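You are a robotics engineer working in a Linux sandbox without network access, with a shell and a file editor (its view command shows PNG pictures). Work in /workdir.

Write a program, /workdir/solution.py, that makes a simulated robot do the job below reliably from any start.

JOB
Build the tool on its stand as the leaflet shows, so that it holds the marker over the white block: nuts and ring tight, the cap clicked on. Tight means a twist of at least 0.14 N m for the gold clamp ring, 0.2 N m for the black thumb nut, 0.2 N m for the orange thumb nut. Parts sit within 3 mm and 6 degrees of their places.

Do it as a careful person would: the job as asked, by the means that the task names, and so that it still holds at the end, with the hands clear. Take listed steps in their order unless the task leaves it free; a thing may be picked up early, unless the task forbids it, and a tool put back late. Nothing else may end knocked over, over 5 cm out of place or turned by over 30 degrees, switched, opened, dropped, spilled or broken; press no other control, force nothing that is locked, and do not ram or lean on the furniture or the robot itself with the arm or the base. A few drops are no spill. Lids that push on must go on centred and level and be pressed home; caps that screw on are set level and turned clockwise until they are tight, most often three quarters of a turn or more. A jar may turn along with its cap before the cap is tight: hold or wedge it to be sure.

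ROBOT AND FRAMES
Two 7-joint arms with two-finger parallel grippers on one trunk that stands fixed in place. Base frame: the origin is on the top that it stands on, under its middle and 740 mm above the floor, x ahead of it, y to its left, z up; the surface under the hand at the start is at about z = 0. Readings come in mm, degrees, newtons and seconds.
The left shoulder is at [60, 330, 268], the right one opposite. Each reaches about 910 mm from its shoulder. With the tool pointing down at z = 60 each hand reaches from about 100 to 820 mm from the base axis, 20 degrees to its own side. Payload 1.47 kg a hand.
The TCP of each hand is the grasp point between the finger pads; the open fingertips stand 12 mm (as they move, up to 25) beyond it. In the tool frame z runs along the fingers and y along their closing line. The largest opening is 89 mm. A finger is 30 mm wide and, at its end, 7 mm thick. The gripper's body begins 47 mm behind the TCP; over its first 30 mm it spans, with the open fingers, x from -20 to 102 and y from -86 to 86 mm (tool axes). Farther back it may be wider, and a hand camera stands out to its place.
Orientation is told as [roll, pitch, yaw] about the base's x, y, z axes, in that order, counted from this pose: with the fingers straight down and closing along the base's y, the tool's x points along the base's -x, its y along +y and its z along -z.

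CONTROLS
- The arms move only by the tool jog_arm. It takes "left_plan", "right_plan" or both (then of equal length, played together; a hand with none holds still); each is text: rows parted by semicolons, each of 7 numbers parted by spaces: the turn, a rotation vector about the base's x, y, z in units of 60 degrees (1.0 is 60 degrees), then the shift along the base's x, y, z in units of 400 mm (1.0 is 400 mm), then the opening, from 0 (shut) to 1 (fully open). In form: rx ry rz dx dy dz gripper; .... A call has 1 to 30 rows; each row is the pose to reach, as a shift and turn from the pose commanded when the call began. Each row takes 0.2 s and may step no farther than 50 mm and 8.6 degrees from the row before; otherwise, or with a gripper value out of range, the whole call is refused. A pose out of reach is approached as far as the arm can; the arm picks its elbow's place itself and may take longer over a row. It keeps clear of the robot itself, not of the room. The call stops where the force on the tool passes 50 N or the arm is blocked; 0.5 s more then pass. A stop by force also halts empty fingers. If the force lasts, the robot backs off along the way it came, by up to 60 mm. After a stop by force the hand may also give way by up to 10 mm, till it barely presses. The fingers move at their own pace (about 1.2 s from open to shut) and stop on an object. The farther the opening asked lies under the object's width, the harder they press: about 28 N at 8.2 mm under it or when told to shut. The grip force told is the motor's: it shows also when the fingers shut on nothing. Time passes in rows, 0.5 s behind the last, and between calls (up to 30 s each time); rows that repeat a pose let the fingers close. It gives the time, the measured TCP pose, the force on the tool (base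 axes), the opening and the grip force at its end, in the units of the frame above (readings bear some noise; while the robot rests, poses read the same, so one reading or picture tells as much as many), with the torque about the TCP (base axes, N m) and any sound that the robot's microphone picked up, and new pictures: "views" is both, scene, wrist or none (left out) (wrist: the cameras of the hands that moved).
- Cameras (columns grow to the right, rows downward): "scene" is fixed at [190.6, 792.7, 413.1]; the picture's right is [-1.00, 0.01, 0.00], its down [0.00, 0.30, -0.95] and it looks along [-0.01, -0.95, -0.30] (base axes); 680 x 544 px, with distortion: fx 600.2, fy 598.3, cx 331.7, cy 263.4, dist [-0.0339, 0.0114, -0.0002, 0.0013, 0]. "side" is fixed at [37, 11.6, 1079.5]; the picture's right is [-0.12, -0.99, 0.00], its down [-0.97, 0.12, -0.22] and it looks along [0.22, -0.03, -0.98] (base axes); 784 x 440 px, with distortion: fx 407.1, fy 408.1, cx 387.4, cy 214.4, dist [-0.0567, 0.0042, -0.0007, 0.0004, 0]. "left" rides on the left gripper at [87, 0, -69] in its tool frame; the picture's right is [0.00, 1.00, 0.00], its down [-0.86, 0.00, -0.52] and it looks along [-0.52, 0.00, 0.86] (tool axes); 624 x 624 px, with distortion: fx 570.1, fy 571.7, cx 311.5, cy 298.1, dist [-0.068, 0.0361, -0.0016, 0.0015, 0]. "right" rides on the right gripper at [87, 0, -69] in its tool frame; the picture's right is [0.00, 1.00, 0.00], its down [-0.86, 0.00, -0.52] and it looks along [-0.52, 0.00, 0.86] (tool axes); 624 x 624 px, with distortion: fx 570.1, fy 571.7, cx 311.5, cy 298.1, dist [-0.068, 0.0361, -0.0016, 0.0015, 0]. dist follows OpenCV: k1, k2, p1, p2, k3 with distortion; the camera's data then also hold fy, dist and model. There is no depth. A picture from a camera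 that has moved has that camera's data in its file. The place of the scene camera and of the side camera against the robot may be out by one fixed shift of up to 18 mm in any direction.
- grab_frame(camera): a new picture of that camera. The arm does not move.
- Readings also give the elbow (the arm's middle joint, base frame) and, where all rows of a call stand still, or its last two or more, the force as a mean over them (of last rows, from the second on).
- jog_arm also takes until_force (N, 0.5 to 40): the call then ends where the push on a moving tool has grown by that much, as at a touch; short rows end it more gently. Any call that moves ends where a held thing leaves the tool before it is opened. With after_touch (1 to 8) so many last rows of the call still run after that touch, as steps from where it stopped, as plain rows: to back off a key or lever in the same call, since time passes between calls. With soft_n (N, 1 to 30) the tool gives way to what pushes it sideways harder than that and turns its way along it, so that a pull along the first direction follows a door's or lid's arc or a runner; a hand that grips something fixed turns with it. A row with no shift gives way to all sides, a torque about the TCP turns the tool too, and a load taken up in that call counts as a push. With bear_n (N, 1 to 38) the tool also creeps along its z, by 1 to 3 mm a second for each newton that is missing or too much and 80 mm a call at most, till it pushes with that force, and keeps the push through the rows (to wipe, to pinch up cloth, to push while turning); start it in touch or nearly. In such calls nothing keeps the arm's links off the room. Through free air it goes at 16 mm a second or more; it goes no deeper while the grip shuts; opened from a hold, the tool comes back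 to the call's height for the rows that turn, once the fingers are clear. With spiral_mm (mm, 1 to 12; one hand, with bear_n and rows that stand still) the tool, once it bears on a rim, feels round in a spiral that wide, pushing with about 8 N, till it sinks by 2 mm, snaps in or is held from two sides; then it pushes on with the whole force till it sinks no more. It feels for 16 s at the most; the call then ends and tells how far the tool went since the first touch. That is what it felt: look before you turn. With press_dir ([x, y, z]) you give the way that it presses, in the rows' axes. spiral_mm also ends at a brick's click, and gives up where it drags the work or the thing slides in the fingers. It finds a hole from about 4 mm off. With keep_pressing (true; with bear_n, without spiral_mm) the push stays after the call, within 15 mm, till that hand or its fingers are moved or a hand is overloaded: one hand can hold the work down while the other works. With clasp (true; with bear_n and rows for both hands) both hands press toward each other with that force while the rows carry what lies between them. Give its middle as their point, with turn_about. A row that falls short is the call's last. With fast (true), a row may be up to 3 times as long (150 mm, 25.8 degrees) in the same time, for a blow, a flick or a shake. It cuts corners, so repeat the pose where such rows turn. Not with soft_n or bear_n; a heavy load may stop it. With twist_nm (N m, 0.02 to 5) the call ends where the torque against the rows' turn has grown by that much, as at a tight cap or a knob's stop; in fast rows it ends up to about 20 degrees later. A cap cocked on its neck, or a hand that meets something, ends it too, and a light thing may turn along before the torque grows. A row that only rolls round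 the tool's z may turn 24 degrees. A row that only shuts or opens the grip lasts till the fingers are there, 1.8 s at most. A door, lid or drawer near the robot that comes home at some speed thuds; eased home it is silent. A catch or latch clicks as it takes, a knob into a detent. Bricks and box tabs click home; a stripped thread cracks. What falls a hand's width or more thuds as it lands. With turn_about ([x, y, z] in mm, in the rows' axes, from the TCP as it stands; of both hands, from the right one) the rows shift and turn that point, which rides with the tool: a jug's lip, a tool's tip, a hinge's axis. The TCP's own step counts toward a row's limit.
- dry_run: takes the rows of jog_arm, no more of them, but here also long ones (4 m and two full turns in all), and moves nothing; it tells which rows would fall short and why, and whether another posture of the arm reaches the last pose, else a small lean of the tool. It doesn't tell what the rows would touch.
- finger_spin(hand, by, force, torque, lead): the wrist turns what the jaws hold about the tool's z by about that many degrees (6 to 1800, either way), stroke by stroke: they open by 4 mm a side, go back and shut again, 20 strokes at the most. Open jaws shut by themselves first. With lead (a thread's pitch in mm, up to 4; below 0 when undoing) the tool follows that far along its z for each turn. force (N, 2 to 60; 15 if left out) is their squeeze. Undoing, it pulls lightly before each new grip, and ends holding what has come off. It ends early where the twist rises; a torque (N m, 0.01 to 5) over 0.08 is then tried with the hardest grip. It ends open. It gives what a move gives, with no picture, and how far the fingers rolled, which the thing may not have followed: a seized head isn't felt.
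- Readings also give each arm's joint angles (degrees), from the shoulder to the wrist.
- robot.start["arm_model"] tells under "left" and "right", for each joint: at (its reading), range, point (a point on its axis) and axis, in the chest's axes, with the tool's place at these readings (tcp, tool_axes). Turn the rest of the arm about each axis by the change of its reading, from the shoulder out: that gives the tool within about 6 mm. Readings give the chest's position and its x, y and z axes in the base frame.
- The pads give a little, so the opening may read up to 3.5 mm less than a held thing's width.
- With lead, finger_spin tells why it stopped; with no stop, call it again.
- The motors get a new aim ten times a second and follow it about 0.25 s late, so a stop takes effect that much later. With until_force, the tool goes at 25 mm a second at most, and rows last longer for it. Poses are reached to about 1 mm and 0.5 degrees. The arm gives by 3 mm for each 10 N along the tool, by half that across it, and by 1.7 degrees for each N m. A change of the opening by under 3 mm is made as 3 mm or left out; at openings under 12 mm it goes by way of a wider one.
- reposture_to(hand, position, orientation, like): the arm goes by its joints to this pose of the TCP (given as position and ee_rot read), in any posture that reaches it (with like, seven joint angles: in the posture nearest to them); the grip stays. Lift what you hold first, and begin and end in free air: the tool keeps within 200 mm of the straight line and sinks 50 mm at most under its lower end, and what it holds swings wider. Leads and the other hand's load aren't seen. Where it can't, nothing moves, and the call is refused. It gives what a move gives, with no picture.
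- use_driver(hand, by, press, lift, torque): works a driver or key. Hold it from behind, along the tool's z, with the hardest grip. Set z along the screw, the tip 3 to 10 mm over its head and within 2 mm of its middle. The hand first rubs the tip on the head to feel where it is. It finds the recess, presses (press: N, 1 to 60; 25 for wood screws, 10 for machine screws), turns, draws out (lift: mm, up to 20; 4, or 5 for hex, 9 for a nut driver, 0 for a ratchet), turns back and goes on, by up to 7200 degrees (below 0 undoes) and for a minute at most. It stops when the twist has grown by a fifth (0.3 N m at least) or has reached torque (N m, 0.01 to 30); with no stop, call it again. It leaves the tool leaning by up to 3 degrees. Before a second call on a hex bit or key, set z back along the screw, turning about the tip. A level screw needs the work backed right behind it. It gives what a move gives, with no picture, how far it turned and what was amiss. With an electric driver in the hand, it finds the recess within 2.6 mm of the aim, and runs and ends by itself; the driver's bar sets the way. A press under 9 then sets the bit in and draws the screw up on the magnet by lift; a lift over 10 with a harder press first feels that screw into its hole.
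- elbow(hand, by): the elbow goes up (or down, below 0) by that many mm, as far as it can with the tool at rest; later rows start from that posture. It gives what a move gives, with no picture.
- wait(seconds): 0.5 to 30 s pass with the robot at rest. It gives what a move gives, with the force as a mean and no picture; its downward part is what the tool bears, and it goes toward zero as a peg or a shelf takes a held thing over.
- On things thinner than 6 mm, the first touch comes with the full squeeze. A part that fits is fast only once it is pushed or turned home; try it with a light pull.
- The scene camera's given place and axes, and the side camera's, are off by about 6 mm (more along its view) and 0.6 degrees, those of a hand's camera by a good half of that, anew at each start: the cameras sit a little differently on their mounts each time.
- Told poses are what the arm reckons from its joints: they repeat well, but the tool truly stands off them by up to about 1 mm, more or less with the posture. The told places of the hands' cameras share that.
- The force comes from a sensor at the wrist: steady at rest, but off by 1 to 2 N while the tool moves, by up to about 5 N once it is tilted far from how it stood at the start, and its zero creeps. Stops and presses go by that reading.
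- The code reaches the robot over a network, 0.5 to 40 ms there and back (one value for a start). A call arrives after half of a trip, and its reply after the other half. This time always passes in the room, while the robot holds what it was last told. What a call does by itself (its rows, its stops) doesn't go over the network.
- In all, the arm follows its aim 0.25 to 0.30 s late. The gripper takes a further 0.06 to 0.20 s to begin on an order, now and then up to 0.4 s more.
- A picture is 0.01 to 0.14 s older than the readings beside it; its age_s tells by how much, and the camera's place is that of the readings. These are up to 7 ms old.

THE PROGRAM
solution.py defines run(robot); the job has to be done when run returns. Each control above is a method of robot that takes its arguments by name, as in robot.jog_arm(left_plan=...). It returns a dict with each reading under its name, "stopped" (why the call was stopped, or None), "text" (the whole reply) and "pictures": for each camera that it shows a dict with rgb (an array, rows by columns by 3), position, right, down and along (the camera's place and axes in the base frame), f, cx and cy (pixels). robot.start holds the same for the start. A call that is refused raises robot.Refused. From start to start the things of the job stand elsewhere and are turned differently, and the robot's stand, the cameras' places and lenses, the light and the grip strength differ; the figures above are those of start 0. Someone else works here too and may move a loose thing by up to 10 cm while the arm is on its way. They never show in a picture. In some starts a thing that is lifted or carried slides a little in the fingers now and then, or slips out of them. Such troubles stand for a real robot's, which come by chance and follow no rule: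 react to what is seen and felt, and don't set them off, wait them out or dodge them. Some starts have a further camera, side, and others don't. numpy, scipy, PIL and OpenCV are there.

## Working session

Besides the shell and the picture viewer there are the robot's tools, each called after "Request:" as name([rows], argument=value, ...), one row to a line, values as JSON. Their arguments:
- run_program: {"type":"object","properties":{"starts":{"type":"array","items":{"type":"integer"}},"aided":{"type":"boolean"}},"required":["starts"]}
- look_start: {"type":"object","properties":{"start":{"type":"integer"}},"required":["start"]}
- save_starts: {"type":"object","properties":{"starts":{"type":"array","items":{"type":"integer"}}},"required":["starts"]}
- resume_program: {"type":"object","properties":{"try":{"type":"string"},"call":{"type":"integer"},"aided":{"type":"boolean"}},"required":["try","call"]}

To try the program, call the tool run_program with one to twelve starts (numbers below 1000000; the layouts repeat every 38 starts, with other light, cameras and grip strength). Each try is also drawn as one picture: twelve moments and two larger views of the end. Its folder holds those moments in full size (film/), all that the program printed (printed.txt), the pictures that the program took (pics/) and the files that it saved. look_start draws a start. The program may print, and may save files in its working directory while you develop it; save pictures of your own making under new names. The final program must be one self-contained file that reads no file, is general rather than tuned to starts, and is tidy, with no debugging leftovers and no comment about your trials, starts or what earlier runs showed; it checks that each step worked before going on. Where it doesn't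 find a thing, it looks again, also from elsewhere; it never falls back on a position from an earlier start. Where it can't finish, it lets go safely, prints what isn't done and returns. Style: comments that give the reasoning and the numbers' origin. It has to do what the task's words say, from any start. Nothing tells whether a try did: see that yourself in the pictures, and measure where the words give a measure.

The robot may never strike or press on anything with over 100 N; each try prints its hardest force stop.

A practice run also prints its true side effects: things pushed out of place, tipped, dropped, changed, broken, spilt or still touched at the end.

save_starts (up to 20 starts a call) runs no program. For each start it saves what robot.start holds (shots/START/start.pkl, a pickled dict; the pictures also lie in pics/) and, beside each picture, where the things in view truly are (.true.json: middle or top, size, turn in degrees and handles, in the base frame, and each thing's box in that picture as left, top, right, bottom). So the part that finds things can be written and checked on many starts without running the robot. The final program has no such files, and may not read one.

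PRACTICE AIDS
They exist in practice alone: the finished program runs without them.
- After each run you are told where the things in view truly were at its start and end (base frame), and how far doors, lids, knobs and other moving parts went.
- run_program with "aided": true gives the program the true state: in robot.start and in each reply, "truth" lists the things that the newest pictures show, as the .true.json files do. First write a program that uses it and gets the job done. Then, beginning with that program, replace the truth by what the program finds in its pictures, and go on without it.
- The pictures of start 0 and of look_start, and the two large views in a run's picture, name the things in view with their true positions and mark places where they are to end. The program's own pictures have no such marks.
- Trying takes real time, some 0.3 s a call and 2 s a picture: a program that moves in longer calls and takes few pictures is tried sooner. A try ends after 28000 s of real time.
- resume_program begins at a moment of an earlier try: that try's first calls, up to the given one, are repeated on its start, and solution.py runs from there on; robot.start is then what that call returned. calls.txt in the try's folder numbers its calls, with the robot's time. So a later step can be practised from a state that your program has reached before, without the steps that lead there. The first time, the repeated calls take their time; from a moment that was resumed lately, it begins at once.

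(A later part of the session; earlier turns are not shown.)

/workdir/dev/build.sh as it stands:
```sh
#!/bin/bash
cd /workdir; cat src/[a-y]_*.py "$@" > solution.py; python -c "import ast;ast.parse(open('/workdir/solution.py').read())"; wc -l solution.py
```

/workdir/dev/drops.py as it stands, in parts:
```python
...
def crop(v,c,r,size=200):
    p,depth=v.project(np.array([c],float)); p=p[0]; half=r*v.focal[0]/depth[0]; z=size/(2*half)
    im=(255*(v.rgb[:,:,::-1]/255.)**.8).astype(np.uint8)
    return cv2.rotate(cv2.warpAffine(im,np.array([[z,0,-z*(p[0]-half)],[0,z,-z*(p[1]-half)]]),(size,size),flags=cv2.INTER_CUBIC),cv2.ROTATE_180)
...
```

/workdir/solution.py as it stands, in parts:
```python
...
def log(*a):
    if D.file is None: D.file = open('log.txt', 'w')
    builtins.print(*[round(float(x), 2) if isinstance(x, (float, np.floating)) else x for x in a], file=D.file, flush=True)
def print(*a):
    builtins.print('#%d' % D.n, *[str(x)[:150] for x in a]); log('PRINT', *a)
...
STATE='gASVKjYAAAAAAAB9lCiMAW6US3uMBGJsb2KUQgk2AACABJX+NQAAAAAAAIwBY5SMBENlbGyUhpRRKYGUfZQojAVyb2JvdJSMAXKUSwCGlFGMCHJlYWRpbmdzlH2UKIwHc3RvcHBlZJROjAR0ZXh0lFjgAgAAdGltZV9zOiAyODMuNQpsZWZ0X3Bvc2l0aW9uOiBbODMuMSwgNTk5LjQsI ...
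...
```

```bash
cd /workdir && bash dev/build.sh && python -c "import ast;ast.parse(open('solution.py').read())" && grep -c "pickle\|STATE\|log(" solution.py; awk 'length>140' solution.py | wc -l; diff runs/solution_053.py solution.py | grep -c '^[<>]'; diff runs/solution_053.py solution.py | grep '^<'; tail -22 solution.py
```

```text
2812 solution.py
2
0
67
<     """A broad part may lean on the easel, and is too big to match anything that is printed there."""
<     unmasked = ("walls", "easel") if matching and thing.kind in BROAD else ("walls",)
<             if shown > 1 and norm(lead[:2] - point[:2]) < 75:
<     raise Trouble(f"no way to take the {step.kind}")
            if step.tried and "slipped" not in str(why):
                step.tried[0].failures.append(step.tried[1])
            recover(cell)
    raise Trouble(f"the {step.kind} could not be put on")


def run(robot):
    cell, left = Cell(robot), None
    try:
        Survey(cell).run()
        left = leaflet(cell.stand)
        while left:
            do_step(cell, left[0])
            left.pop(0)
        print("The tool is built.")
    except Trouble as why:
        print(f"Giving up, as {why}. Not done:", ", ".join(step.kind for step in left) if left else "all")
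    for hand in cell.hands:
        try:
            cell.make_way(hand)
        except Trouble as why:
            print(why)
```

```bash
cd /workdir && grep -n "pickle\|STATE\|log(" solution.py
```

```text
788:    warm = np.log(red / blue) - np.log(view.table_colour[0] / view.table_colour[2])
823:        return np.log(colours[0, 2] / colours[0, 0] * view.table_colour[0] / view.table_colour[2]) if len(colours) else None
```

Request:
run_program(starts=[106,107,108,109,110,111,112,113,114,115])

```text
start 106: the program ran to its end; ended at 1468 s after 792 calls; force stops 0; side effects: none; picture: runs/061_start106/film.png
truly, at the start (base frame, mm): block mount middle [203.0, -532.0, 17.0], turned -22.0 degrees; white sample block middle [371.0, -744.0, 21.0], turned -84.0 degrees; profile post middle [266.0, 109.0, 38.0], turned -68.0 degrees; profile post middle [117.0, 74.0, 38.0], turned 104.0 degrees; tool body middle [201.0, -76.0, 54.0], turned -164.0 degrees; guide rod middle [418.0, -426.0, 52.0], turned -99.0 degrees; coil spring middle [407.0, -499.0, 37.0], turned -100.0 degrees; guide rod middle [411.0, -465.0, 52.0], turned -99.0 degrees; coil spring middle [402.0, -534.0, 37.0], turned -100.0 degrees; marker carriage middle [506.0, -559.0, 18.0], turned 70.0 degrees; green spring plate middle [231.0, -728.0, 6.0], turned -22.0 degrees; tracing marker middle [389.0, -608.0, 84.0], turned -100.0 degrees; black thumb nut middle [399.0, 17.0, 8.0], turned 170.0 degrees; black thumb nut middle [402.0, -69.0, 8.0], turned -157.0 degrees; orange thumb nut middle [416.0, -285.0, 8.0], turned 136.0 degrees; gold clamp ring middle [396.0, -347.0, 8.0], turned 165.0 degrees
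truly, at the end (base frame, mm): block mount middle [290.0, -350.0, 29.0], turned -90.0 degrees; white sample block middle [289.0, -349.0, 57.0], turned -90.0 degrees; profile post middle [291.0, -149.0, 49.0], turned -180.0 degrees; profile post middle [290.0, -204.0, 49.0], turned -180.0 degrees; tool body middle [291.0, -234.0, 141.0], turned -90.0 degrees; guide rod middle [276.0, -313.0, 138.0], turned 44.0 degrees; coil spring middle [277.0, -313.0, 158.0], turned 30.0 degrees; guide rod middle [304.0, -313.0, 138.0], turned -105.0 degrees; coil spring middle [304.0, -313.0, 158.0], turned 120.0 degrees; marker carriage middle [290.0, -338.0, 129.0], turned -90.0 degrees; green spring plate middle [291.0, -303.0, 182.0], turned -90.0 degrees; tracing marker middle [290.0, -362.0, 143.0], turned -134.0 degrees; black thumb nut middle [290.0, -150.0, 108.0], turned -85.0 degrees; black thumb nut middle [290.0, -205.0, 108.0], turned -107.0 degrees; orange thumb nut middle [290.0, -292.0, 195.0], turned -114.0 degrees; gold clamp ring middle [290.0, -362.0, 149.0], turned 142.0 degrees
the mount slipped out of the fingers
the fingers closed to 50 mm on the mount
the post slipped out of the fingers
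The tool is built.

start 107: the program ran to its end; ended at 1517 s after 805 calls; force stops 0; side effects: none; picture: runs/061_start107/film.png
truly, at the start (base frame, mm): block mount middle [278.0, -81.0, 17.0], turned -47.0 degrees; white sample block middle [141.0, 84.0, 21.0], turned 20.0 degrees; profile post middle [467.0, 432.0, 38.0], turned 94.0 degrees; profile post middle [184.0, 255.0, 38.0], turned 135.0 degrees; tool body middle [368.0, 424.0, 54.0], turned -91.0 degrees; guide rod middle [423.0, 6.0, 52.0], turned -102.0 degrees; coil spring middle [409.0, -67.0, 37.0], turned -102.0 degrees; guide rod middle [415.0, -33.0, 52.0], turned -102.0 degrees; coil spring middle [402.0, -101.0, 37.0], turned -102.0 degrees; marker carriage middle [380.0, -299.0, 18.0], turned -169.0 degrees; green spring plate middle [143.0, -236.0, 6.0], turned 101.0 degrees; tracing marker middle [387.0, -175.0, 84.0], turned -102.0 degrees; black thumb nut middle [428.0, 149.0, 8.0], turned 54.0 degrees; black thumb nut middle [270.0, 373.0, 8.0], turned 93.0 degrees; orange thumb nut middle [286.0, 491.0, 8.0], turned 103.0 degrees; gold clamp ring middle [87.0, -65.0, 8.0], turned -13.0 degrees
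truly, at the end (base frame, mm): block mount middle [290.0, 50.0, 29.0], turned -90.0 degrees; white sample block middle [290.0, 50.0, 57.0], turned -90.0 degrees; profile post middle [290.0, 250.0, 49.0], turned 90.0 degrees; profile post middle [290.0, 195.0, 49.0], turned -90.0 degrees; tool body middle [290.0, 165.0, 141.0], turned -90.0 degrees; guide rod middle [277.0, 87.0, 138.0], turned 45.0 degrees; coil spring middle [277.0, 88.0, 158.0], turned 28.0 degrees; guide rod middle [305.0, 87.0, 138.0], turned 47.0 degrees; coil spring middle [305.0, 87.0, 158.0], turned 121.0 degrees; marker carriage middle [291.0, 62.0, 129.0], turned -90.0 degrees; green spring plate middle [291.0, 97.0, 182.0], turned -90.0 degrees; tracing marker middle [291.0, 38.0, 143.0], turned -56.0 degrees; black thumb nut middle [290.0, 250.0, 108.0], turned 100.0 degrees; black thumb nut middle [290.0, 195.0, 108.0], turned 141.0 degrees; orange thumb nut middle [291.0, 108.0, 195.0], turned -1.0 degrees; gold clamp ring middle [291.0, 38.0, 149.0], turned -145.0 degrees
the ring does not go in
The tool is built.

start 108: the program ran to its end; ended at 1519 s after 819 calls; force stops 0; side effects: none; picture: runs/061_start108/film.png
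truly, at the start (base frame, mm): block mount middle [528.0, -102.0, 17.0], turned 41.0 degrees; white sample block middle [314.0, -131.0, 21.0], turned 140.0 degrees; profile post middle [183.0, 289.0, 38.0], turned -27.0 degrees; profile post middle [355.0, 423.0, 38.0], turned 96.0 degrees; tool body middle [228.0, 518.0, 54.0], turned -7.0 degrees; guide rod middle [413.0, -9.0, 52.0], turned -88.0 degrees; coil spring middle [417.0, -82.0, 37.0], turned -88.0 degrees; guide rod middle [414.0, -49.0, 52.0], turned -88.0 degrees; coil spring middle [418.0, -117.0, 37.0], turned -88.0 degrees; marker carriage middle [283.0, -276.0, 18.0], turned 21.0 degrees; green spring plate middle [147.0, -256.0, 6.0], turned 138.0 degrees; tracing marker middle [421.0, -192.0, 84.0], turned -88.0 degrees; black thumb nut middle [395.0, 350.0, 8.0], turned 180.0 degrees; black thumb nut middle [211.0, 351.0, 8.0], turned -42.0 degrees; orange thumb nut middle [418.0, 225.0, 8.0], turned 110.0 degrees; gold clamp ring middle [94.0, 45.0, 8.0], turned -141.0 degrees
truly, at the end (base frame, mm): block mount middle [290.0, 50.0, 29.0], turned -90.0 degrees; white sample block middle [290.0, 50.0, 57.0], turned -90.0 degrees; profile post middle [290.0, 195.0, 49.0], turned -179.0 degrees; profile post middle [289.0, 250.0, 49.0], turned 0.0 degrees; tool body middle [291.0, 165.0, 141.0], turned -90.0 degrees; guide rod middle [304.0, 87.0, 138.0], turned -74.0 degrees; coil spring middle [276.0, 88.0, 158.0], turned 73.0 degrees; guide rod middle [276.0, 87.0, 138.0], turned -135.0 degrees; coil spring middle [304.0, 88.0, 158.0], turned 120.0 degrees; marker carriage middle [290.0, 62.0, 129.0], turned -90.0 degrees; green spring plate middle [290.0, 97.0, 182.0], turned -90.0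 degrees; tracing marker middle [290.0, 38.0, 143.0], turned -75.0 degrees; black thumb nut middle [290.0, 250.0, 108.0], turned -168.0 degrees; black thumb nut middle [290.0, 195.0, 108.0], turned -48.0 degrees; orange thumb nut middle [291.0, 108.0, 195.0], turned 130.0 degrees; gold clamp ring middle [290.0, 38.0, 149.0], turned -132.0 degrees
the mount slipped out of the fingers
The tool is built.

start 109: the program ran to its end; ended at 1424 s after 778 calls; force stops 0; side effects: none; picture: runs/061_start109/film.png
truly, at the start (base frame, mm): block mount middle [304.0, -265.0, 17.0], turned -133.0 degrees; white sample block middle [198.0, -364.0, 21.0], turned 173.0 degrees; profile post middle [405.0, 64.0, 38.0], turned 180.0 degrees; profile post middle [421.0, 315.0, 38.0], turned 153.0 degrees; tool body middle [141.0, 193.0, 54.0], turned 8.0 degrees; guide rod middle [429.0, -223.0, 52.0], turned -85.0 degrees; coil spring middle [437.0, -296.0, 37.0], turned -85.0 degrees; guide rod middle [432.0, -263.0, 52.0], turned -85.0 degrees; coil spring middle [440.0, -331.0, 37.0], turned -85.0 degrees; marker carriage middle [429.0, -111.0, 18.0], turned 61.0 degrees; green spring plate middle [261.0, -456.0, 6.0], turned -110.0 degrees; tracing marker middle [447.0, -406.0, 84.0], turned -85.0 degrees; black thumb nut middle [320.0, 408.0, 8.0], turned 39.0 degrees; black thumb nut middle [182.0, 13.0, 8.0], turned 146.0 degrees; orange thumb nut middle [472.0, 67.0, 8.0], turned 106.0 degrees; gold clamp ring middle [401.0, -520.0, 8.0], turned 61.0 degrees
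truly, at the end (base frame, mm): block mount middle [290.0, -150.0, 29.0], turned 89.0 degrees; white sample block middle [290.0, -150.0, 57.0], turned -91.0 degrees; profile post middle [291.0, 50.0, 49.0], turned 90.0 degrees; profile post middle [291.0, -5.0, 49.0], turned -91.0 degrees; tool body middle [291.0, -34.0, 141.0], turned -90.0 degrees; guide rod middle [277.0, -112.0, 138.0], turned 45.0 degrees; coil spring middle [276.0, -112.0, 158.0], turned 29.0 degrees; guide rod middle [304.0, -113.0, 138.0], turned 105.0 degrees; coil spring middle [304.0, -112.0, 158.0], turned 119.0 degrees; marker carriage middle [290.0, -138.0, 129.0], turned -91.0 degrees; green spring plate middle [291.0, -103.0, 182.0], turned -90.0 degrees; tracing marker middle [289.0, -161.0, 143.0], turned 171.0 degrees; black thumb nut middle [290.0, -5.0, 108.0], turned -159.0 degrees; black thumb nut middle [290.0, 50.0, 108.0], turned 83.0 degrees; orange thumb nut middle [291.0, -92.0, 195.0], turned 136.0 degrees; gold clamp ring middle [289.0, -161.0, 149.0], turned -87.0 degrees
the mount does not go in
The tool is built.

start 110: the program ran to its end; ended at 1745 s after 994 calls; force stops 0; side effects: none; picture: runs/061_start110/film.png
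truly, at the start (base frame, mm): block mount middle [290.0, -78.0, 17.0], turned 36.0 degrees; white sample block middle [199.0, -218.0, 21.0], turned 140.0 degrees; profile post middle [407.0, 230.0, 38.0], turned 7.0 degrees; profile post middle [304.0, 545.0, 38.0], turned 130.0 degrees; tool body middle [152.0, 502.0, 54.0], turned 99.0 degrees; guide rod middle [390.0, -85.0, 52.0], turned -83.0 degrees; coil spring middle [401.0, -158.0, 37.0], turned -83.0 degrees; guide rod middle [395.0, -125.0, 52.0], turned -83.0 degrees; coil spring middle [405.0, -193.0, 37.0], turned -83.0 degrees; marker carriage middle [440.0, 106.0, 18.0], turned -18.0 degrees; green spring plate middle [128.0, 101.0, 6.0], turned -75.0 degrees; tracing marker middle [414.0, -267.0, 84.0], turned -83.0 degrees; black thumb nut middle [153.0, 175.0, 8.0], turned -105.0 degrees; black thumb nut middle [205.0, 229.0, 8.0], turned 37.0 degrees; orange thumb nut middle [417.0, 479.0, 8.0], turned 166.0 degrees; gold clamp ring middle [311.0, -249.0, 8.0], turned 10.0 degrees
truly, at the end (base frame, mm): block mount middle [290.0, 50.0, 29.0], turned 90.0 degrees; white sample block middle [290.0, 50.0, 57.0], turned -90.0 degrees; profile post middle [290.0, 195.0, 49.0], turned -89.0 degrees; profile post middle [289.0, 251.0, 49.0], turned -180.0 degrees; tool body middle [291.0, 166.0, 141.0], turned -90.0 degrees; guide rod middle [305.0, 87.0, 138.0], turned 135.0 degrees; coil spring middle [305.0, 86.0, 158.0], turned -16.0 degrees; guide rod middle [277.0, 87.0, 138.0], turned -135.0 degrees; coil spring middle [277.0, 88.0, 158.0], turned 77.0 degrees; marker carriage middle [291.0, 62.0, 129.0], turned -90.0 degrees; green spring plate middle [291.0, 97.0, 182.0], turned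 -90.0 degrees; tracing marker middle [291.0, 38.0, 143.0], turned 98.0 degrees; black thumb nut middle [290.0, 250.0, 108.0], turned -161.0 degrees; black thumb nut middle [290.0, 195.0, 108.0], turned -109.0 degrees; orange thumb nut middle [291.0, 108.0, 195.0], turned 177.0 degrees; gold clamp ring middle [291.0, 38.0, 149.0], turned 38.0 degrees
the top of the rod is -6 mm off
the rod slipped out of the fingers
the spring slipped out of the fingers
the spring slipped out of the fingers
The tool is built.

start 111: the program ran to its end; ended at 1470 s after 774 calls; force stops 0; side effects: none; picture: runs/061_start111/film.png
truly, at the start (base frame, mm): block mount middle [184.0, 50.0, 17.0], turned 109.0 degrees; white sample block middle [383.0, -385.0, 21.0], turned 84.0 degrees; profile post middle [437.0, 245.0, 38.0], turned -29.0 degrees; profile post middle [447.0, 80.0, 38.0], turned -130.0 degrees; tool body middle [274.0, 324.0, 54.0], turned -89.0 degrees; guide rod middle [413.0, -135.0, 52.0], turned -128.0 degrees; coil spring middle [368.0, -194.0, 37.0], turned -128.0 degrees; guide rod middle [388.0, -167.0, 52.0], turned -128.0 degrees; coil spring middle [346.0, -222.0, 37.0], turned -128.0 degrees; marker carriage middle [140.0, -218.0, 18.0], turned -91.0 degrees; green spring plate middle [428.0, 15.0, 6.0], turned -96.0 degrees; tracing marker middle [300.0, -281.0, 84.0], turned -128.0 degrees; black thumb nut middle [338.0, 231.0, 8.0], turned 17.0 degrees; black thumb nut middle [119.0, 204.0, 8.0], turned -90.0 degrees; orange thumb nut middle [182.0, 158.0, 8.0], turned -14.0 degrees; gold clamp ring middle [190.0, -132.0, 8.0], turned 168.0 degrees
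truly, at the end (base frame, mm): block mount middle [290.0, -50.0, 29.0], turned -90.0 degrees; white sample block middle [290.0, -50.0, 57.0], turned -90.0 degrees; profile post middle [291.0, 95.0, 49.0], turned 0.0 degrees; profile post middle [289.0, 150.0, 49.0], turned -90.0 degrees; tool body middle [291.0, 65.0, 141.0], turned -90.0 degrees; guide rod middle [304.0, -13.0, 138.0], turned 16.0 degrees; coil spring middle [277.0, -12.0, 158.0], turned 31.0 degrees; guide rod middle [277.0, -13.0, 138.0], turned -105.0 degrees; coil spring middle [304.0, -13.0, 158.0], turned 122.0 degrees; marker carriage middle [290.0, -38.0, 129.0], turned -90.0 degrees; green spring plate middle [291.0, -3.0, 182.0], turned -89.0 degrees; tracing marker middle [290.0, -62.0, 143.0], turned 154.0 degrees; black thumb nut middle [290.0, 150.0, 108.0], turned 49.0 degrees; black thumb nut middle [290.0, 95.0, 108.0], turned 4.0 degrees; orange thumb nut middle [290.0, 8.0, 195.0], turned 130.0 degrees; gold clamp ring middle [290.0, -62.0, 149.0], turned 99.0 degrees
the post slipped out of the fingers
the carriage slipped out of the fingers
The tool is built.

start 112: the program ran to its end; ended at 1350 s after 704 calls; force stops 0; side effects: none; picture: runs/061_start112/film.png
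truly, at the start (base frame, mm): block mount middle [439.0, -372.0, 17.0], turned -103.0 degrees; white sample block middle [270.0, -224.0, 21.0], turned -91.0 degrees; profile post middle [327.0, 484.0, 38.0], turned -41.0 degrees; profile post middle [452.0, 435.0, 38.0], turned 32.0 degrees; tool body middle [420.0, 220.0, 54.0], turned -112.0 degrees; guide rod middle [396.0, -84.0, 52.0], turned -86.0 degrees; coil spring middle [402.0, -157.0, 37.0], turned -86.0 degrees; guide rod middle [398.0, -124.0, 52.0], turned -86.0 degrees; coil spring middle [404.0, -192.0, 37.0], turned -86.0 degrees; marker carriage middle [151.0, 48.0, 18.0], turned 172.0 degrees; green spring plate middle [199.0, -125.0, 6.0], turned -143.0 degrees; tracing marker middle [409.0, -267.0, 84.0], turned -86.0 degrees; black thumb nut middle [221.0, 282.0, 8.0], turned 109.0 degrees; black thumb nut middle [306.0, 393.0, 8.0], turned -110.0 degrees; orange thumb nut middle [196.0, 115.0, 8.0], turned 141.0 degrees; gold clamp ring middle [590.0, -138.0, 8.0], turned -141.0 degrees
truly, at the end (base frame, mm): block mount middle [290.0, 0.0, 29.0], turned 90.0 degrees; white sample block middle [290.0, 0.0, 57.0], turned -90.0 degrees; profile post middle [290.0, 200.0, 49.0], turned 90.0 degrees; profile post middle [290.0, 145.0, 49.0], turned 0.0 degrees; tool body middle [291.0, 116.0, 141.0], turned -90.0 degrees; guide rod middle [277.0, 38.0, 138.0], turned 45.0 degrees; coil spring middle [276.0, 38.0, 158.0], turned 31.0 degrees; guide rod middle [305.0, 37.0, 138.0], turned 75.0 degrees; coil spring middle [304.0, 38.0, 158.0], turned 116.0 degrees; marker carriage middle [291.0, 12.0, 129.0], turned -90.0 degrees; green spring plate middle [291.0, 47.0, 182.0], turned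 -90.0 degrees; tracing marker middle [290.0, -11.0, 143.0], turned -179.0 degrees; black thumb nut middle [290.0, 145.0, 108.0], turned -127.0 degrees; black thumb nut middle [290.0, 200.0, 108.0], turned -1.0 degrees; orange thumb nut middle [291.0, 58.0, 195.0], turned 7.0 degrees; red pen cap middle [290.0, -13.0, 206.0], turned -90.0 degrees
the block is not where it was
The tool is built.

start 113: the program ran to its end; ended at 1529 s after 851 calls; force stops 0; side effects: none; picture: runs/061_start113/film.png
truly, at the start (base frame, mm): block mount middle [110.0, -18.0, 17.0], turned -133.0 degrees; white sample block middle [313.0, -322.0, 21.0], turned -78.0 degrees; profile post middle [353.0, 332.0, 38.0], turned 27.0 degrees; profile post middle [124.0, 236.0, 38.0], turned 49.0 degrees; tool body middle [488.0, 301.0, 54.0], turned -176.0 degrees; guide rod middle [416.0, -80.0, 52.0], turned -90.0 degrees; coil spring middle [418.0, -154.0, 37.0], turned -90.0 degrees; guide rod middle [416.0, -120.0, 52.0], turned -90.0 degrees; coil spring middle [418.0, -189.0, 37.0], turned -90.0 degrees; marker carriage middle [338.0, -431.0, 18.0], turned -88.0 degrees; green spring plate middle [182.0, -139.0, 6.0], turned 44.0 degrees; tracing marker middle [419.0, -264.0, 84.0], turned -90.0 degrees; black thumb nut middle [408.0, -20.0, 8.0], turned 107.0 degrees; black thumb nut middle [412.0, 71.0, 8.0], turned -101.0 degrees; orange thumb nut middle [411.0, 398.0, 8.0], turned -70.0 degrees; gold clamp ring middle [448.0, -422.0, 8.0], turned 57.0 degrees
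truly, at the end (base frame, mm): block mount middle [290.0, -50.0, 29.0], turned -90.0 degrees; white sample block middle [290.0, -50.0, 57.0], turned -89.0 degrees; profile post middle [290.0, 151.0, 49.0], turned -180.0 degrees; profile post middle [290.0, 95.0, 49.0], turned 180.0 degrees; tool body middle [291.0, 66.0, 141.0], turned -90.0 degrees; guide rod middle [277.0, -13.0, 138.0], turned 103.0 degrees; coil spring middle [277.0, -12.0, 158.0], turned 84.0 degrees; guide rod middle [305.0, -13.0, 138.0], turned 46.0 degrees; coil spring middle [305.0, -13.0, 158.0], turned 115.0 degrees; marker carriage middle [290.0, -38.0, 129.0], turned -92.0 degrees; green spring plate middle [291.0, -3.0, 182.0], turned -90.0 degrees; tracing marker middle [289.0, -62.0, 143.0], turned 104.0 degrees; black thumb nut middle [290.0, 95.0, 108.0], turned 107.0 degrees; black thumb nut middle [290.0, 150.0, 108.0], turned -34.0 degrees; orange thumb nut middle [291.0, 8.0, 195.0], turned 95.0 degrees; gold clamp ring middle [289.0, -62.0, 149.0], turned -168.0 degrees
reposture_to was refused: it found no way there; nothing moved; trying a higher way
the orange nut slipped out of the fingers
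The tool is built.

start 114: the program ran to its end; ended at 1717 s after 934 calls; force stops 0; side effects: none; picture: runs/061_start114/film.png
truly, at the start (base frame, mm): block mount middle [251.0, -329.0, 17.0], turned -27.0 degrees; white sample block middle [76.0, -109.0, 21.0], turned 161.0 degrees; profile post middle [388.0, 150.0, 38.0], turned -132.0 degrees; profile post middle [155.0, 217.0, 38.0], turned 3.0 degrees; tool body middle [297.0, 252.0, 54.0], turned 91.0 degrees; guide rod middle [426.0, -237.0, 52.0], turned -91.0 degrees; coil spring middle [426.0, -311.0, 37.0], turned -91.0 degrees; guide rod middle [425.0, -277.0, 52.0], turned -91.0 degrees; coil spring middle [425.0, -346.0, 37.0], turned -91.0 degrees; marker carriage middle [590.0, -248.0, 18.0], turned -66.0 degrees; green spring plate middle [242.0, -509.0, 6.0], turned -84.0 degrees; tracing marker middle [424.0, -421.0, 84.0], turned -91.0 degrees; black thumb nut middle [381.0, 13.0, 8.0], turned 177.0 degrees; black thumb nut middle [397.0, -104.0, 8.0], turned -133.0 degrees; orange thumb nut middle [159.0, -12.0, 8.0], turned 122.0 degrees; gold clamp ring middle [151.0, -204.0, 8.0], turned 133.0 degrees
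truly, at the end (base frame, mm): block mount middle [290.0, -150.0, 29.0], turned 90.0 degrees; white sample block middle [290.0, -149.0, 57.0], turned -90.0 degrees; profile post middle [290.0, 49.0, 49.0], turned 179.0 degrees; profile post middle [290.0, -4.0, 49.0], turned 0.0 degrees; tool body middle [291.0, -35.0, 141.0], turned -90.0 degrees; guide rod middle [276.0, -113.0, 138.0], turned 105.0 degrees; coil spring middle [276.0, -112.0, 158.0], turned 37.0 degrees; guide rod middle [304.0, -113.0, 138.0], turned -75.0 degrees; coil spring middle [304.0, -113.0, 158.0], turned 123.0 degrees; marker carriage middle [290.0, -138.0, 129.0], turned -90.0 degrees; green spring plate middle [290.0, -104.0, 182.0], turned -91.0 degrees; tracing marker middle [290.0, -162.0, 143.0], turned 164.0 degrees; black thumb nut middle [290.0, -5.0, 108.0], turned 81.0 degrees; black thumb nut middle [290.0, 50.0, 108.0], turned -178.0 degrees; orange thumb nut middle [291.0, -93.0, 195.0], turned 72.0 degrees; gold clamp ring middle [290.0, -162.0, 149.0], turned -69.0 degrees
the post does not go in
the ring does not go in
The tool is built.

start 115: the program ran to its end; ended at 1437 s after 782 calls; force stops 0; side effects: none; picture: runs/061_start115/film.png
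truly, at the start (base frame, mm): block mount middle [184.0, 17.0, 17.0], turned -157.0 degrees; white sample block middle [235.0, -328.0, 21.0], turned 72.0 degrees; profile post middle [183.0, 449.0, 38.0], turned -74.0 degrees; profile post middle [437.0, 332.0, 38.0], turned -140.0 degrees; tool body middle [376.0, 533.0, 54.0], turned -174.0 degrees; guide rod middle [430.0, -17.0, 52.0], turned -94.0 degrees; coil spring middle [426.0, -91.0, 37.0], turned -94.0 degrees; guide rod middle [427.0, -57.0, 52.0], turned -94.0 degrees; coil spring middle [424.0, -126.0, 37.0], turned -94.0 degrees; marker carriage middle [361.0, -292.0, 18.0], turned -126.0 degrees; green spring plate middle [157.0, -129.0, 6.0], turned -47.0 degrees; tracing marker middle [419.0, -201.0, 84.0], turned -94.0 degrees; black thumb nut middle [451.0, 150.0, 8.0], turned -65.0 degrees; black thumb nut middle [387.0, 97.0, 8.0], turned -4.0 degrees; orange thumb nut middle [315.0, 348.0, 8.0], turned 179.0 degrees; gold clamp ring middle [267.0, -207.0, 8.0], turned -1.0 degrees
truly, at the end (base frame, mm): block mount middle [290.0, 50.0, 29.0], turned -90.0 degrees; white sample block middle [290.0, 51.0, 57.0], turned -89.0 degrees; profile post middle [290.0, 194.0, 49.0], turned 90.0 degrees; profile post middle [291.0, 251.0, 49.0], turned -180.0 degrees; tool body middle [290.0, 166.0, 141.0], turned -90.0 degrees; guide rod middle [276.0, 88.0, 138.0], turned 45.0 degrees; coil spring middle [276.0, 88.0, 158.0], turned 89.0 degrees; guide rod middle [304.0, 87.0, 138.0], turned 106.0 degrees; coil spring middle [304.0, 87.0, 158.0], turned 119.0 degrees; marker carriage middle [290.0, 62.0, 129.0], turned -91.0 degrees; green spring plate middle [290.0, 97.0, 182.0], turned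 -90.0 degrees; tracing marker middle [290.0, 39.0, 143.0], turned -91.0 degrees; black thumb nut middle [290.0, 250.0, 108.0], turned 16.0 degrees; black thumb nut middle [290.0, 195.0, 108.0], turned 75.0 degrees; orange thumb nut middle [290.0, 108.0, 195.0], turned 127.0 degrees; gold clamp ring middle [290.0, 39.0, 149.0], turned 72.0 degrees
The tool is built.
```

```bash
cd /workdir && cmp solution.py runs/061_start106/solution.py && echo same && python3 -m py_compile solution.py && echo compiles && ls runs | tail -12 && ls runs/061_start106 runs/061_start106/film && python3 -c "
from PIL import Image
print(Image.open('runs/061_start106/film.png').size)"
```

```text
same
compiles
060_start103
061_start106
061_start107
061_start108
061_start109
061_start110
061_start111
061_start112
061_start113
061_start114
061_start115
solution_053.py
runs/061_start106:
calls.txt
film
film.png
pics
printed.txt
solution.py

runs/061_start106/film:
00_0s.png
01_47s.png
02_105s.png
03_183s.png
04_261s.png
05_360s.png
06_504s.png
07_696s.png
08_956s.png
09_1122s.png
10_1315s.png
11_1468s.png
(1280, 1000)
```

```bash
cd /workdir && mkdir -p view && python3 -c "
from PIL import Image, ImageDraw
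for name,rng in (('a',range(106,111)),('b',range(111,116))):
    M=Image.new('RGB',(1920,1200),'white')
    for i,s in enumerate(rng):
        im=Image.open(f'runs/061_start{s}/film.png').convert('RGB').crop((0,560,1280,1000)).resize((960,330))
        ImageDraw.Draw(im).text((4,4),str(s),fill='red')
        M.paste(im,((i%2)*960,(i//2)*335))
    M.crop((0,0,1920,1005)).save(f'view/{name}.png')
"; for s in 106 107 108 109 110 111 112 113 114 115; do echo "== $s"; tail -4 runs/061_start$s/printed.txt; done
```

```text
== 106
the mount slipped out of the fingers
the fingers closed to 50 mm on the mount
the post slipped out of the fingers
The tool is built.
== 107
the ring does not go in
The tool is built.
== 108
the mount slipped out of the fingers
The tool is built.
== 109
the mount does not go in
The tool is built.
== 110
the rod slipped out of the fingers
the spring slipped out of the fingers
the spring slipped out of the fingers
The tool is built.
== 111
the post slipped out of the fingers
the carriage slipped out of the fingers
The tool is built.
== 112
the block is not where it was
The tool is built.
== 113
reposture_to was refused: it found no way there; nothing moved; trying a higher way
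the orange nut slipped out of the fingers
The tool is built.
== 114
the post does not go in
the ring does not go in
The tool is built.
== 115
The tool is built.
```

View /workdir/view/a.png

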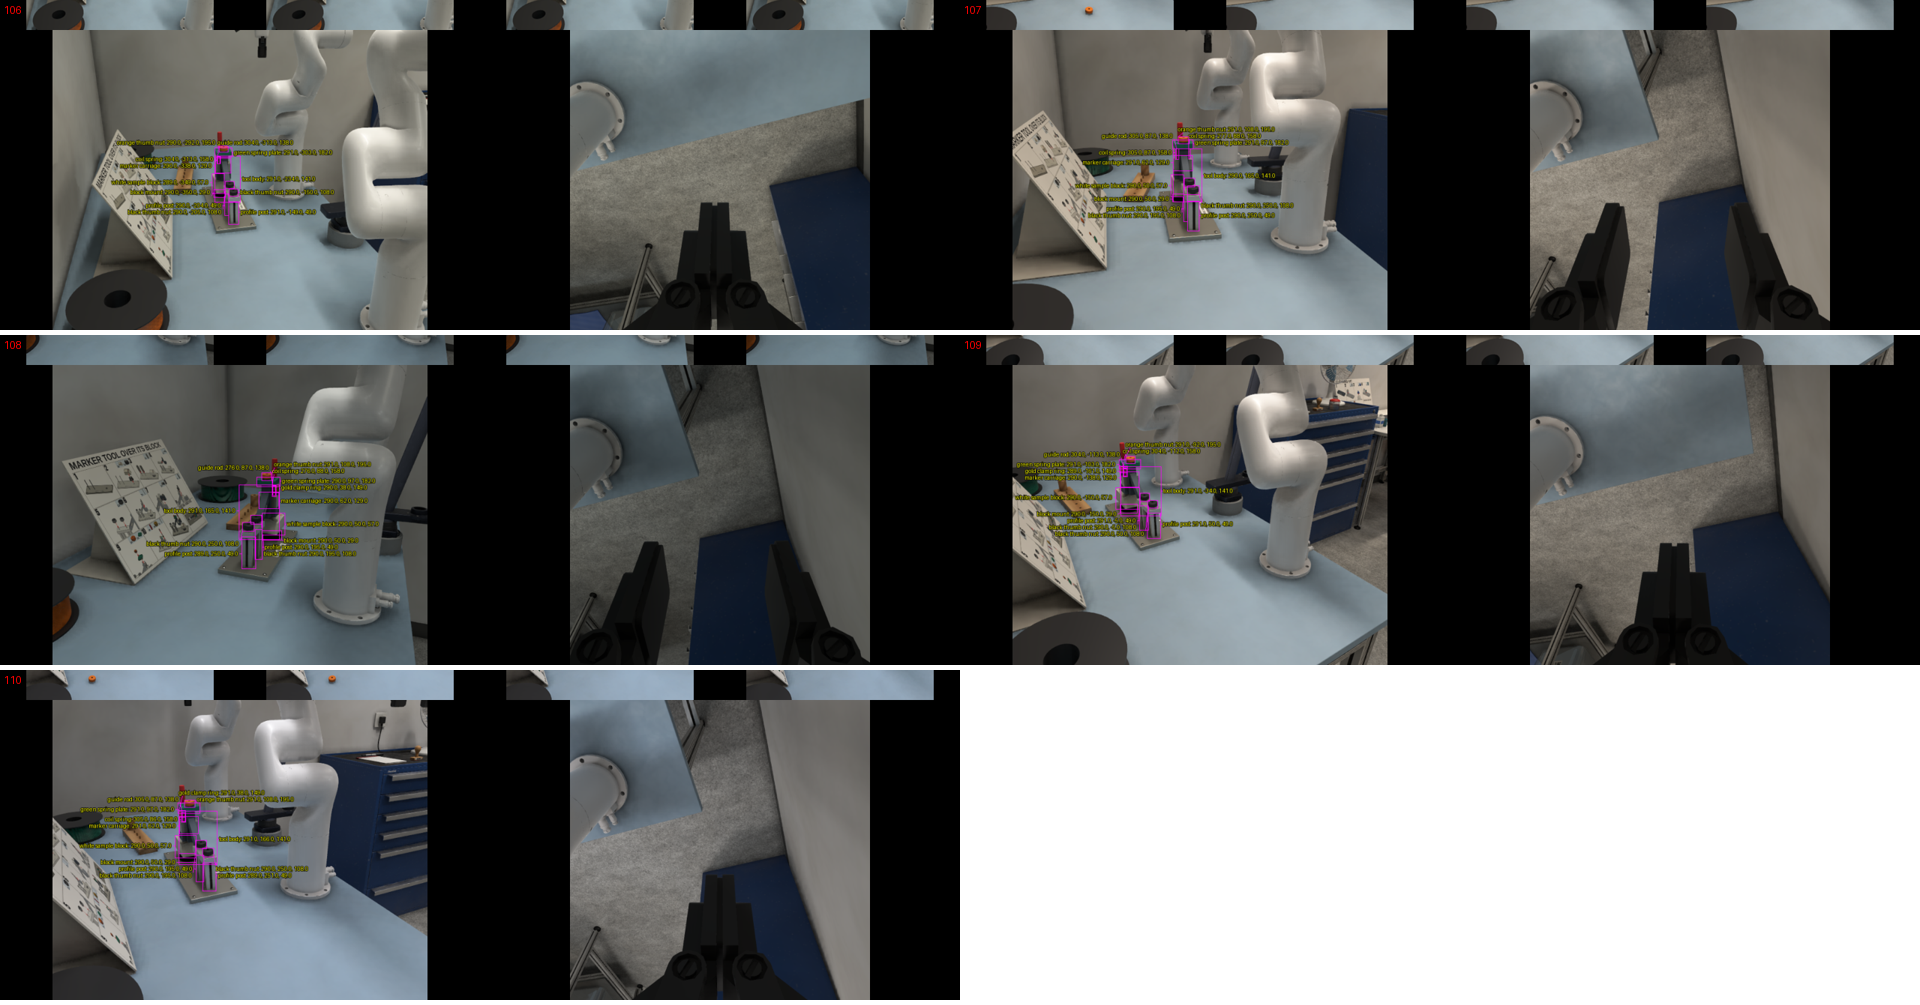

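View /workdir/view/b.png

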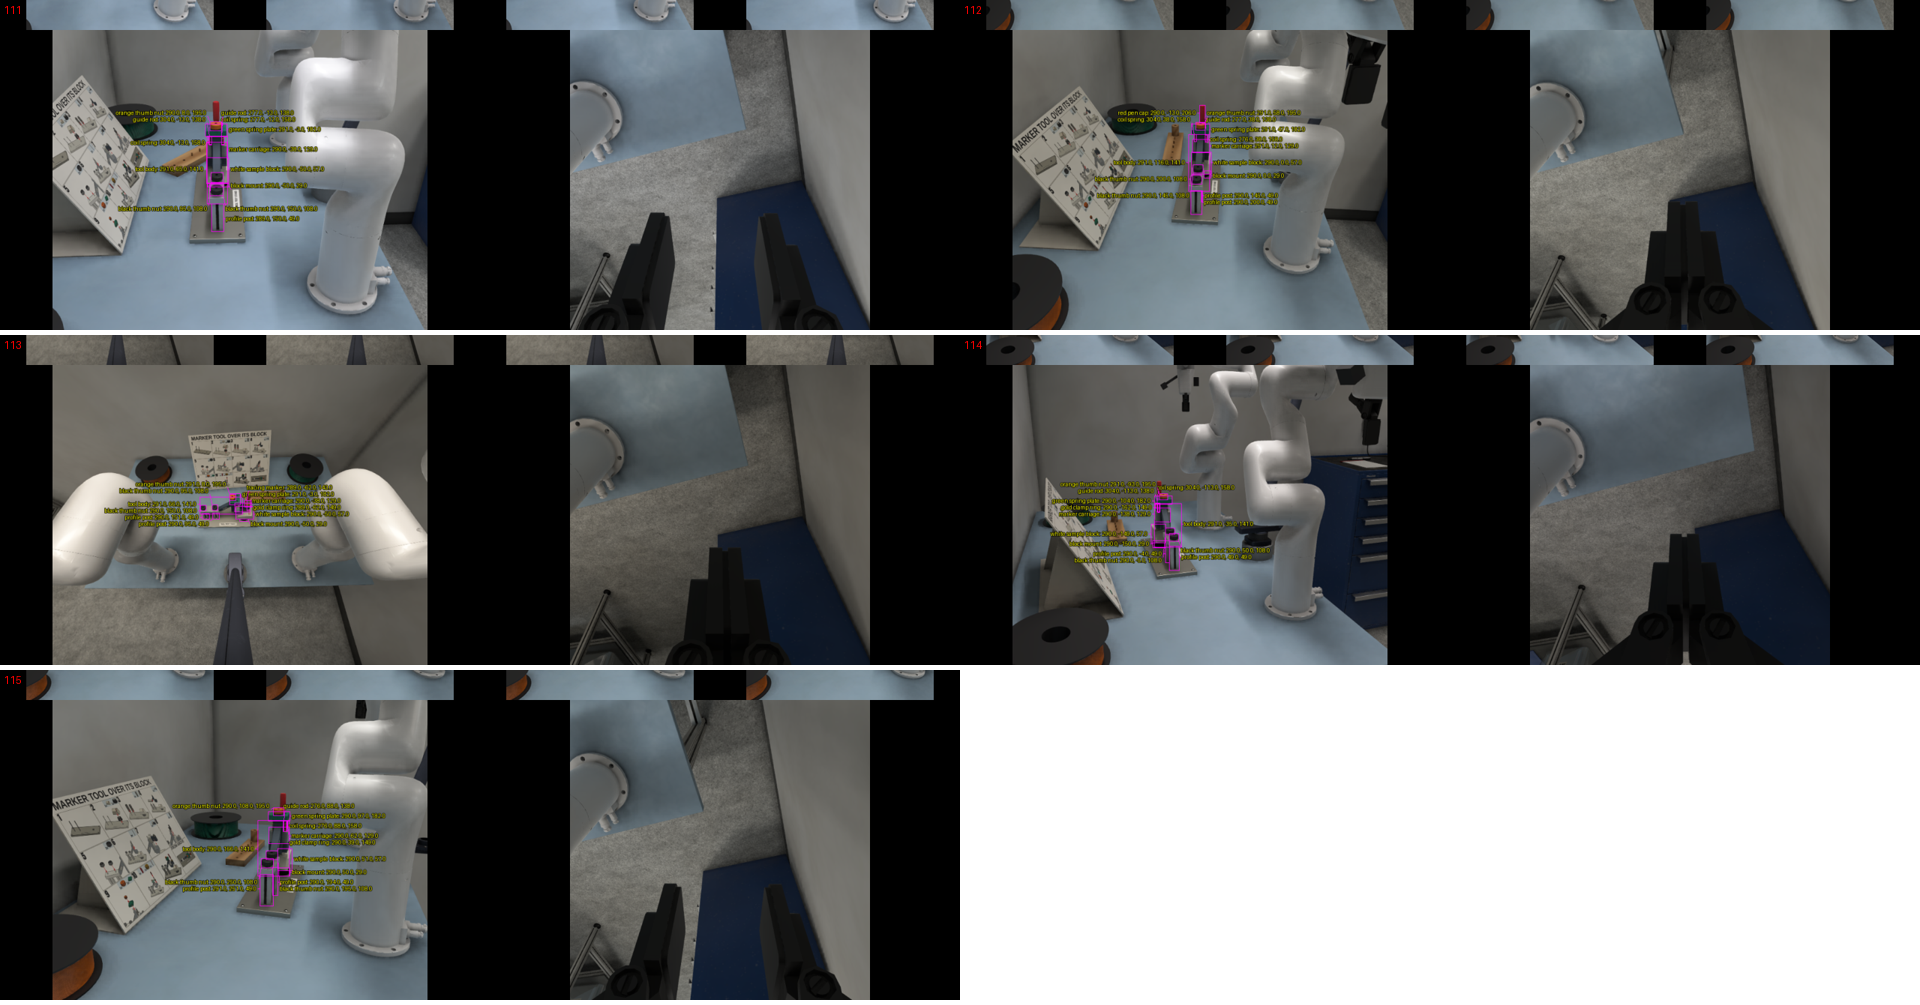

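```bash
cd /workdir && python3 -c "
from PIL import Image, ImageDraw
import glob
# tool centre in the montage above -> fraction of the scene view
c={106:(225,180),107:(225,180),108:(262,180),109:(180,160),110:(198,170),111:(217,175),112:(238,165),113:(228,170),114:(208,192),115:(272,180)}
M=Image.new('RGB',(1900,1000),'white')
for i,(s,(u,v)) in enumerate(c.items()):
    f=sorted(glob.glob(f'runs/061_start{s}/film/*.png'))[-1]
    im=Image.open(f).convert('RGB'); W,H=im.size
    x=(u-52.5)/375*W; y=(v-30)/300*H
    w=0.14*W; h=w*500/380
    cr=im.crop((int(x-w),int(y-h),int(x+w),int(y+h))).resize((380,500),Image.LANCZOS)
    ImageDraw.Draw(cr).text((4,4),str(s)+' '+f.split('/')[-1],fill='yellow')
    M.paste(cr,((i%5)*380,(i//5)*500)); print(s,f,W,H)
M.save('view/c.png')
"; grep -nEi "start [0-9]|trial|debug|TODO|open\(|np\.load|pickle|imwrite|truth" solution.py | head
```

```text
106 runs/061_start106/film/11_1468s.png 640 400
107 runs/061_start107/film/11_1517s.png 640 400
108 runs/061_start108/film/11_1519s.png 640 400
109 runs/061_start109/film/11_1424s.png 640 400
110 runs/061_start110/film/11_1745s.png 640 400
111 runs/061_start111/film/11_1470s.png 640 400
112 runs/061_start112/film/11_1350s.png 640 400
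113 runs/061_start113/film/11_1529s.png 640 400
114 runs/061_start114/film/11_1717s.png 640 400
115 runs/061_start115/film/11_1437s.png 640 400
1026:    """Climb to the pose that the views bear out best, by trials of shrinking size along and about
1028:    trials = np.random.default_rng(0)
1032:            twists = trials.normal(size=(120, 6)) * (trials.random((120, 6)) < 0.6) * size * blur * free
2225:    The fingertips start 18 mm behind it and 2 mm over the floor, with their side past its axis. They meet it
```

View /workdir/view/c.png

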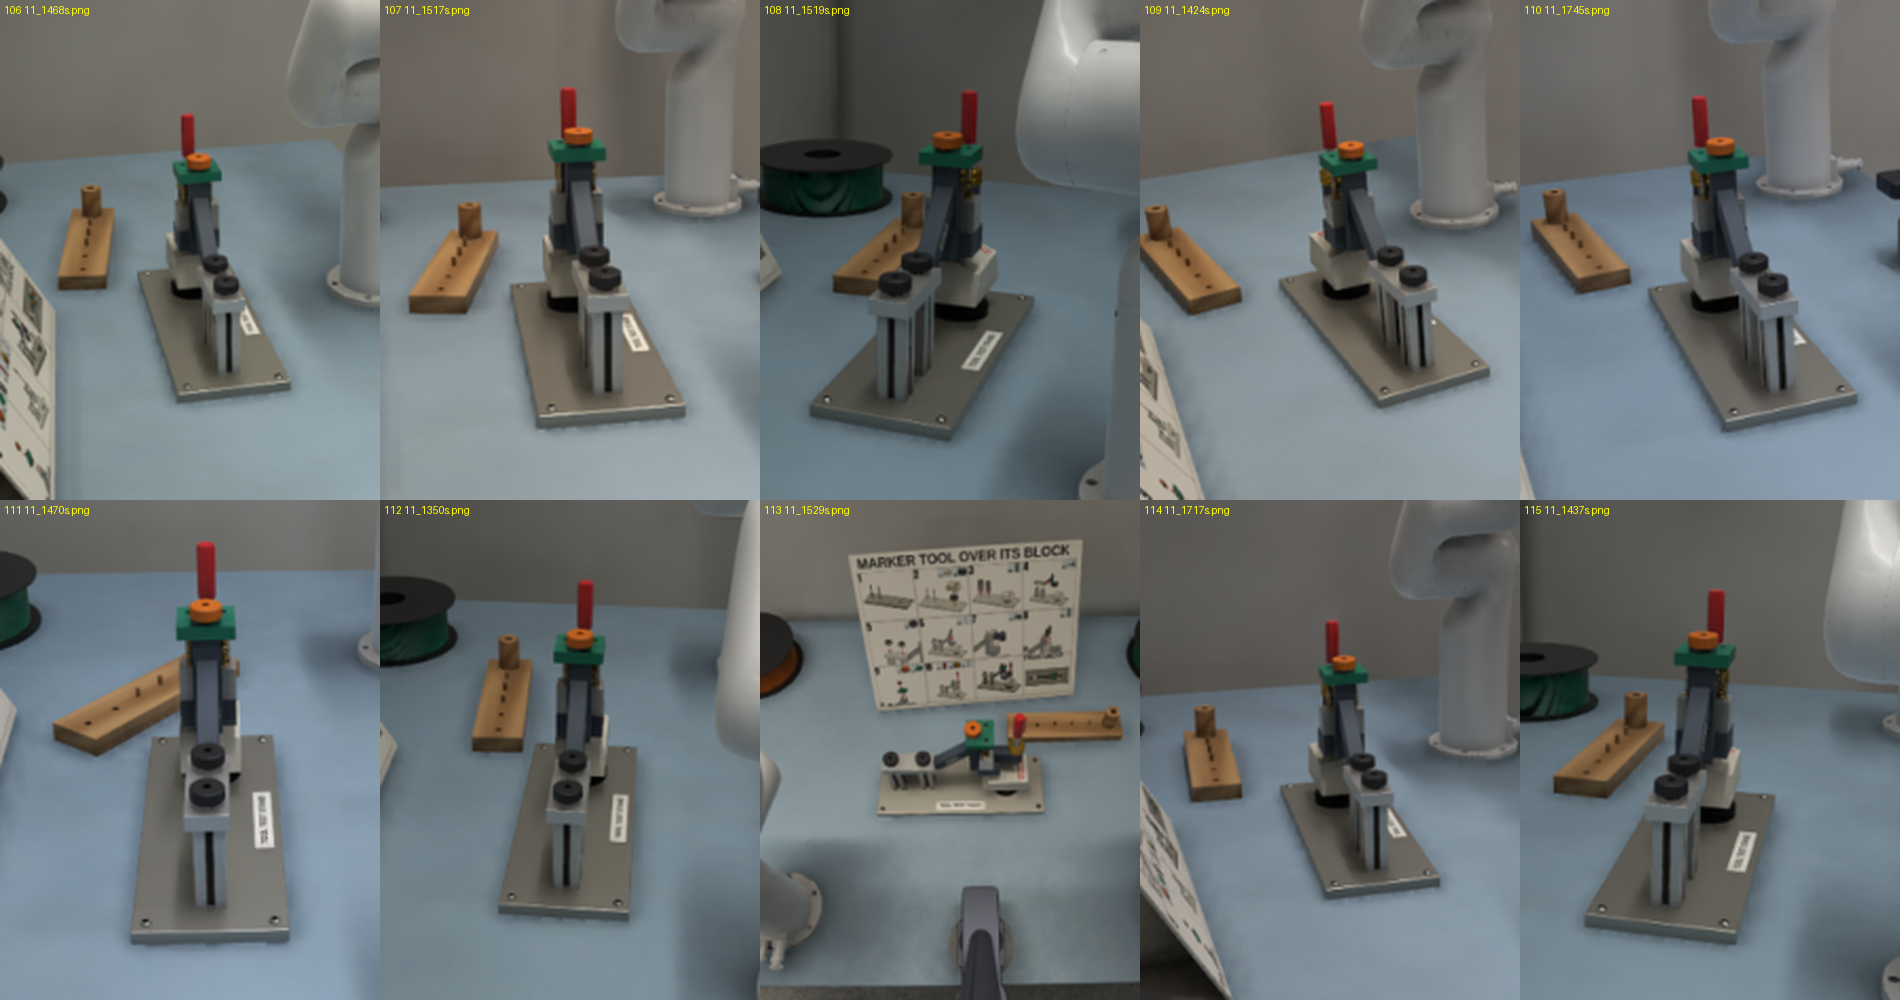

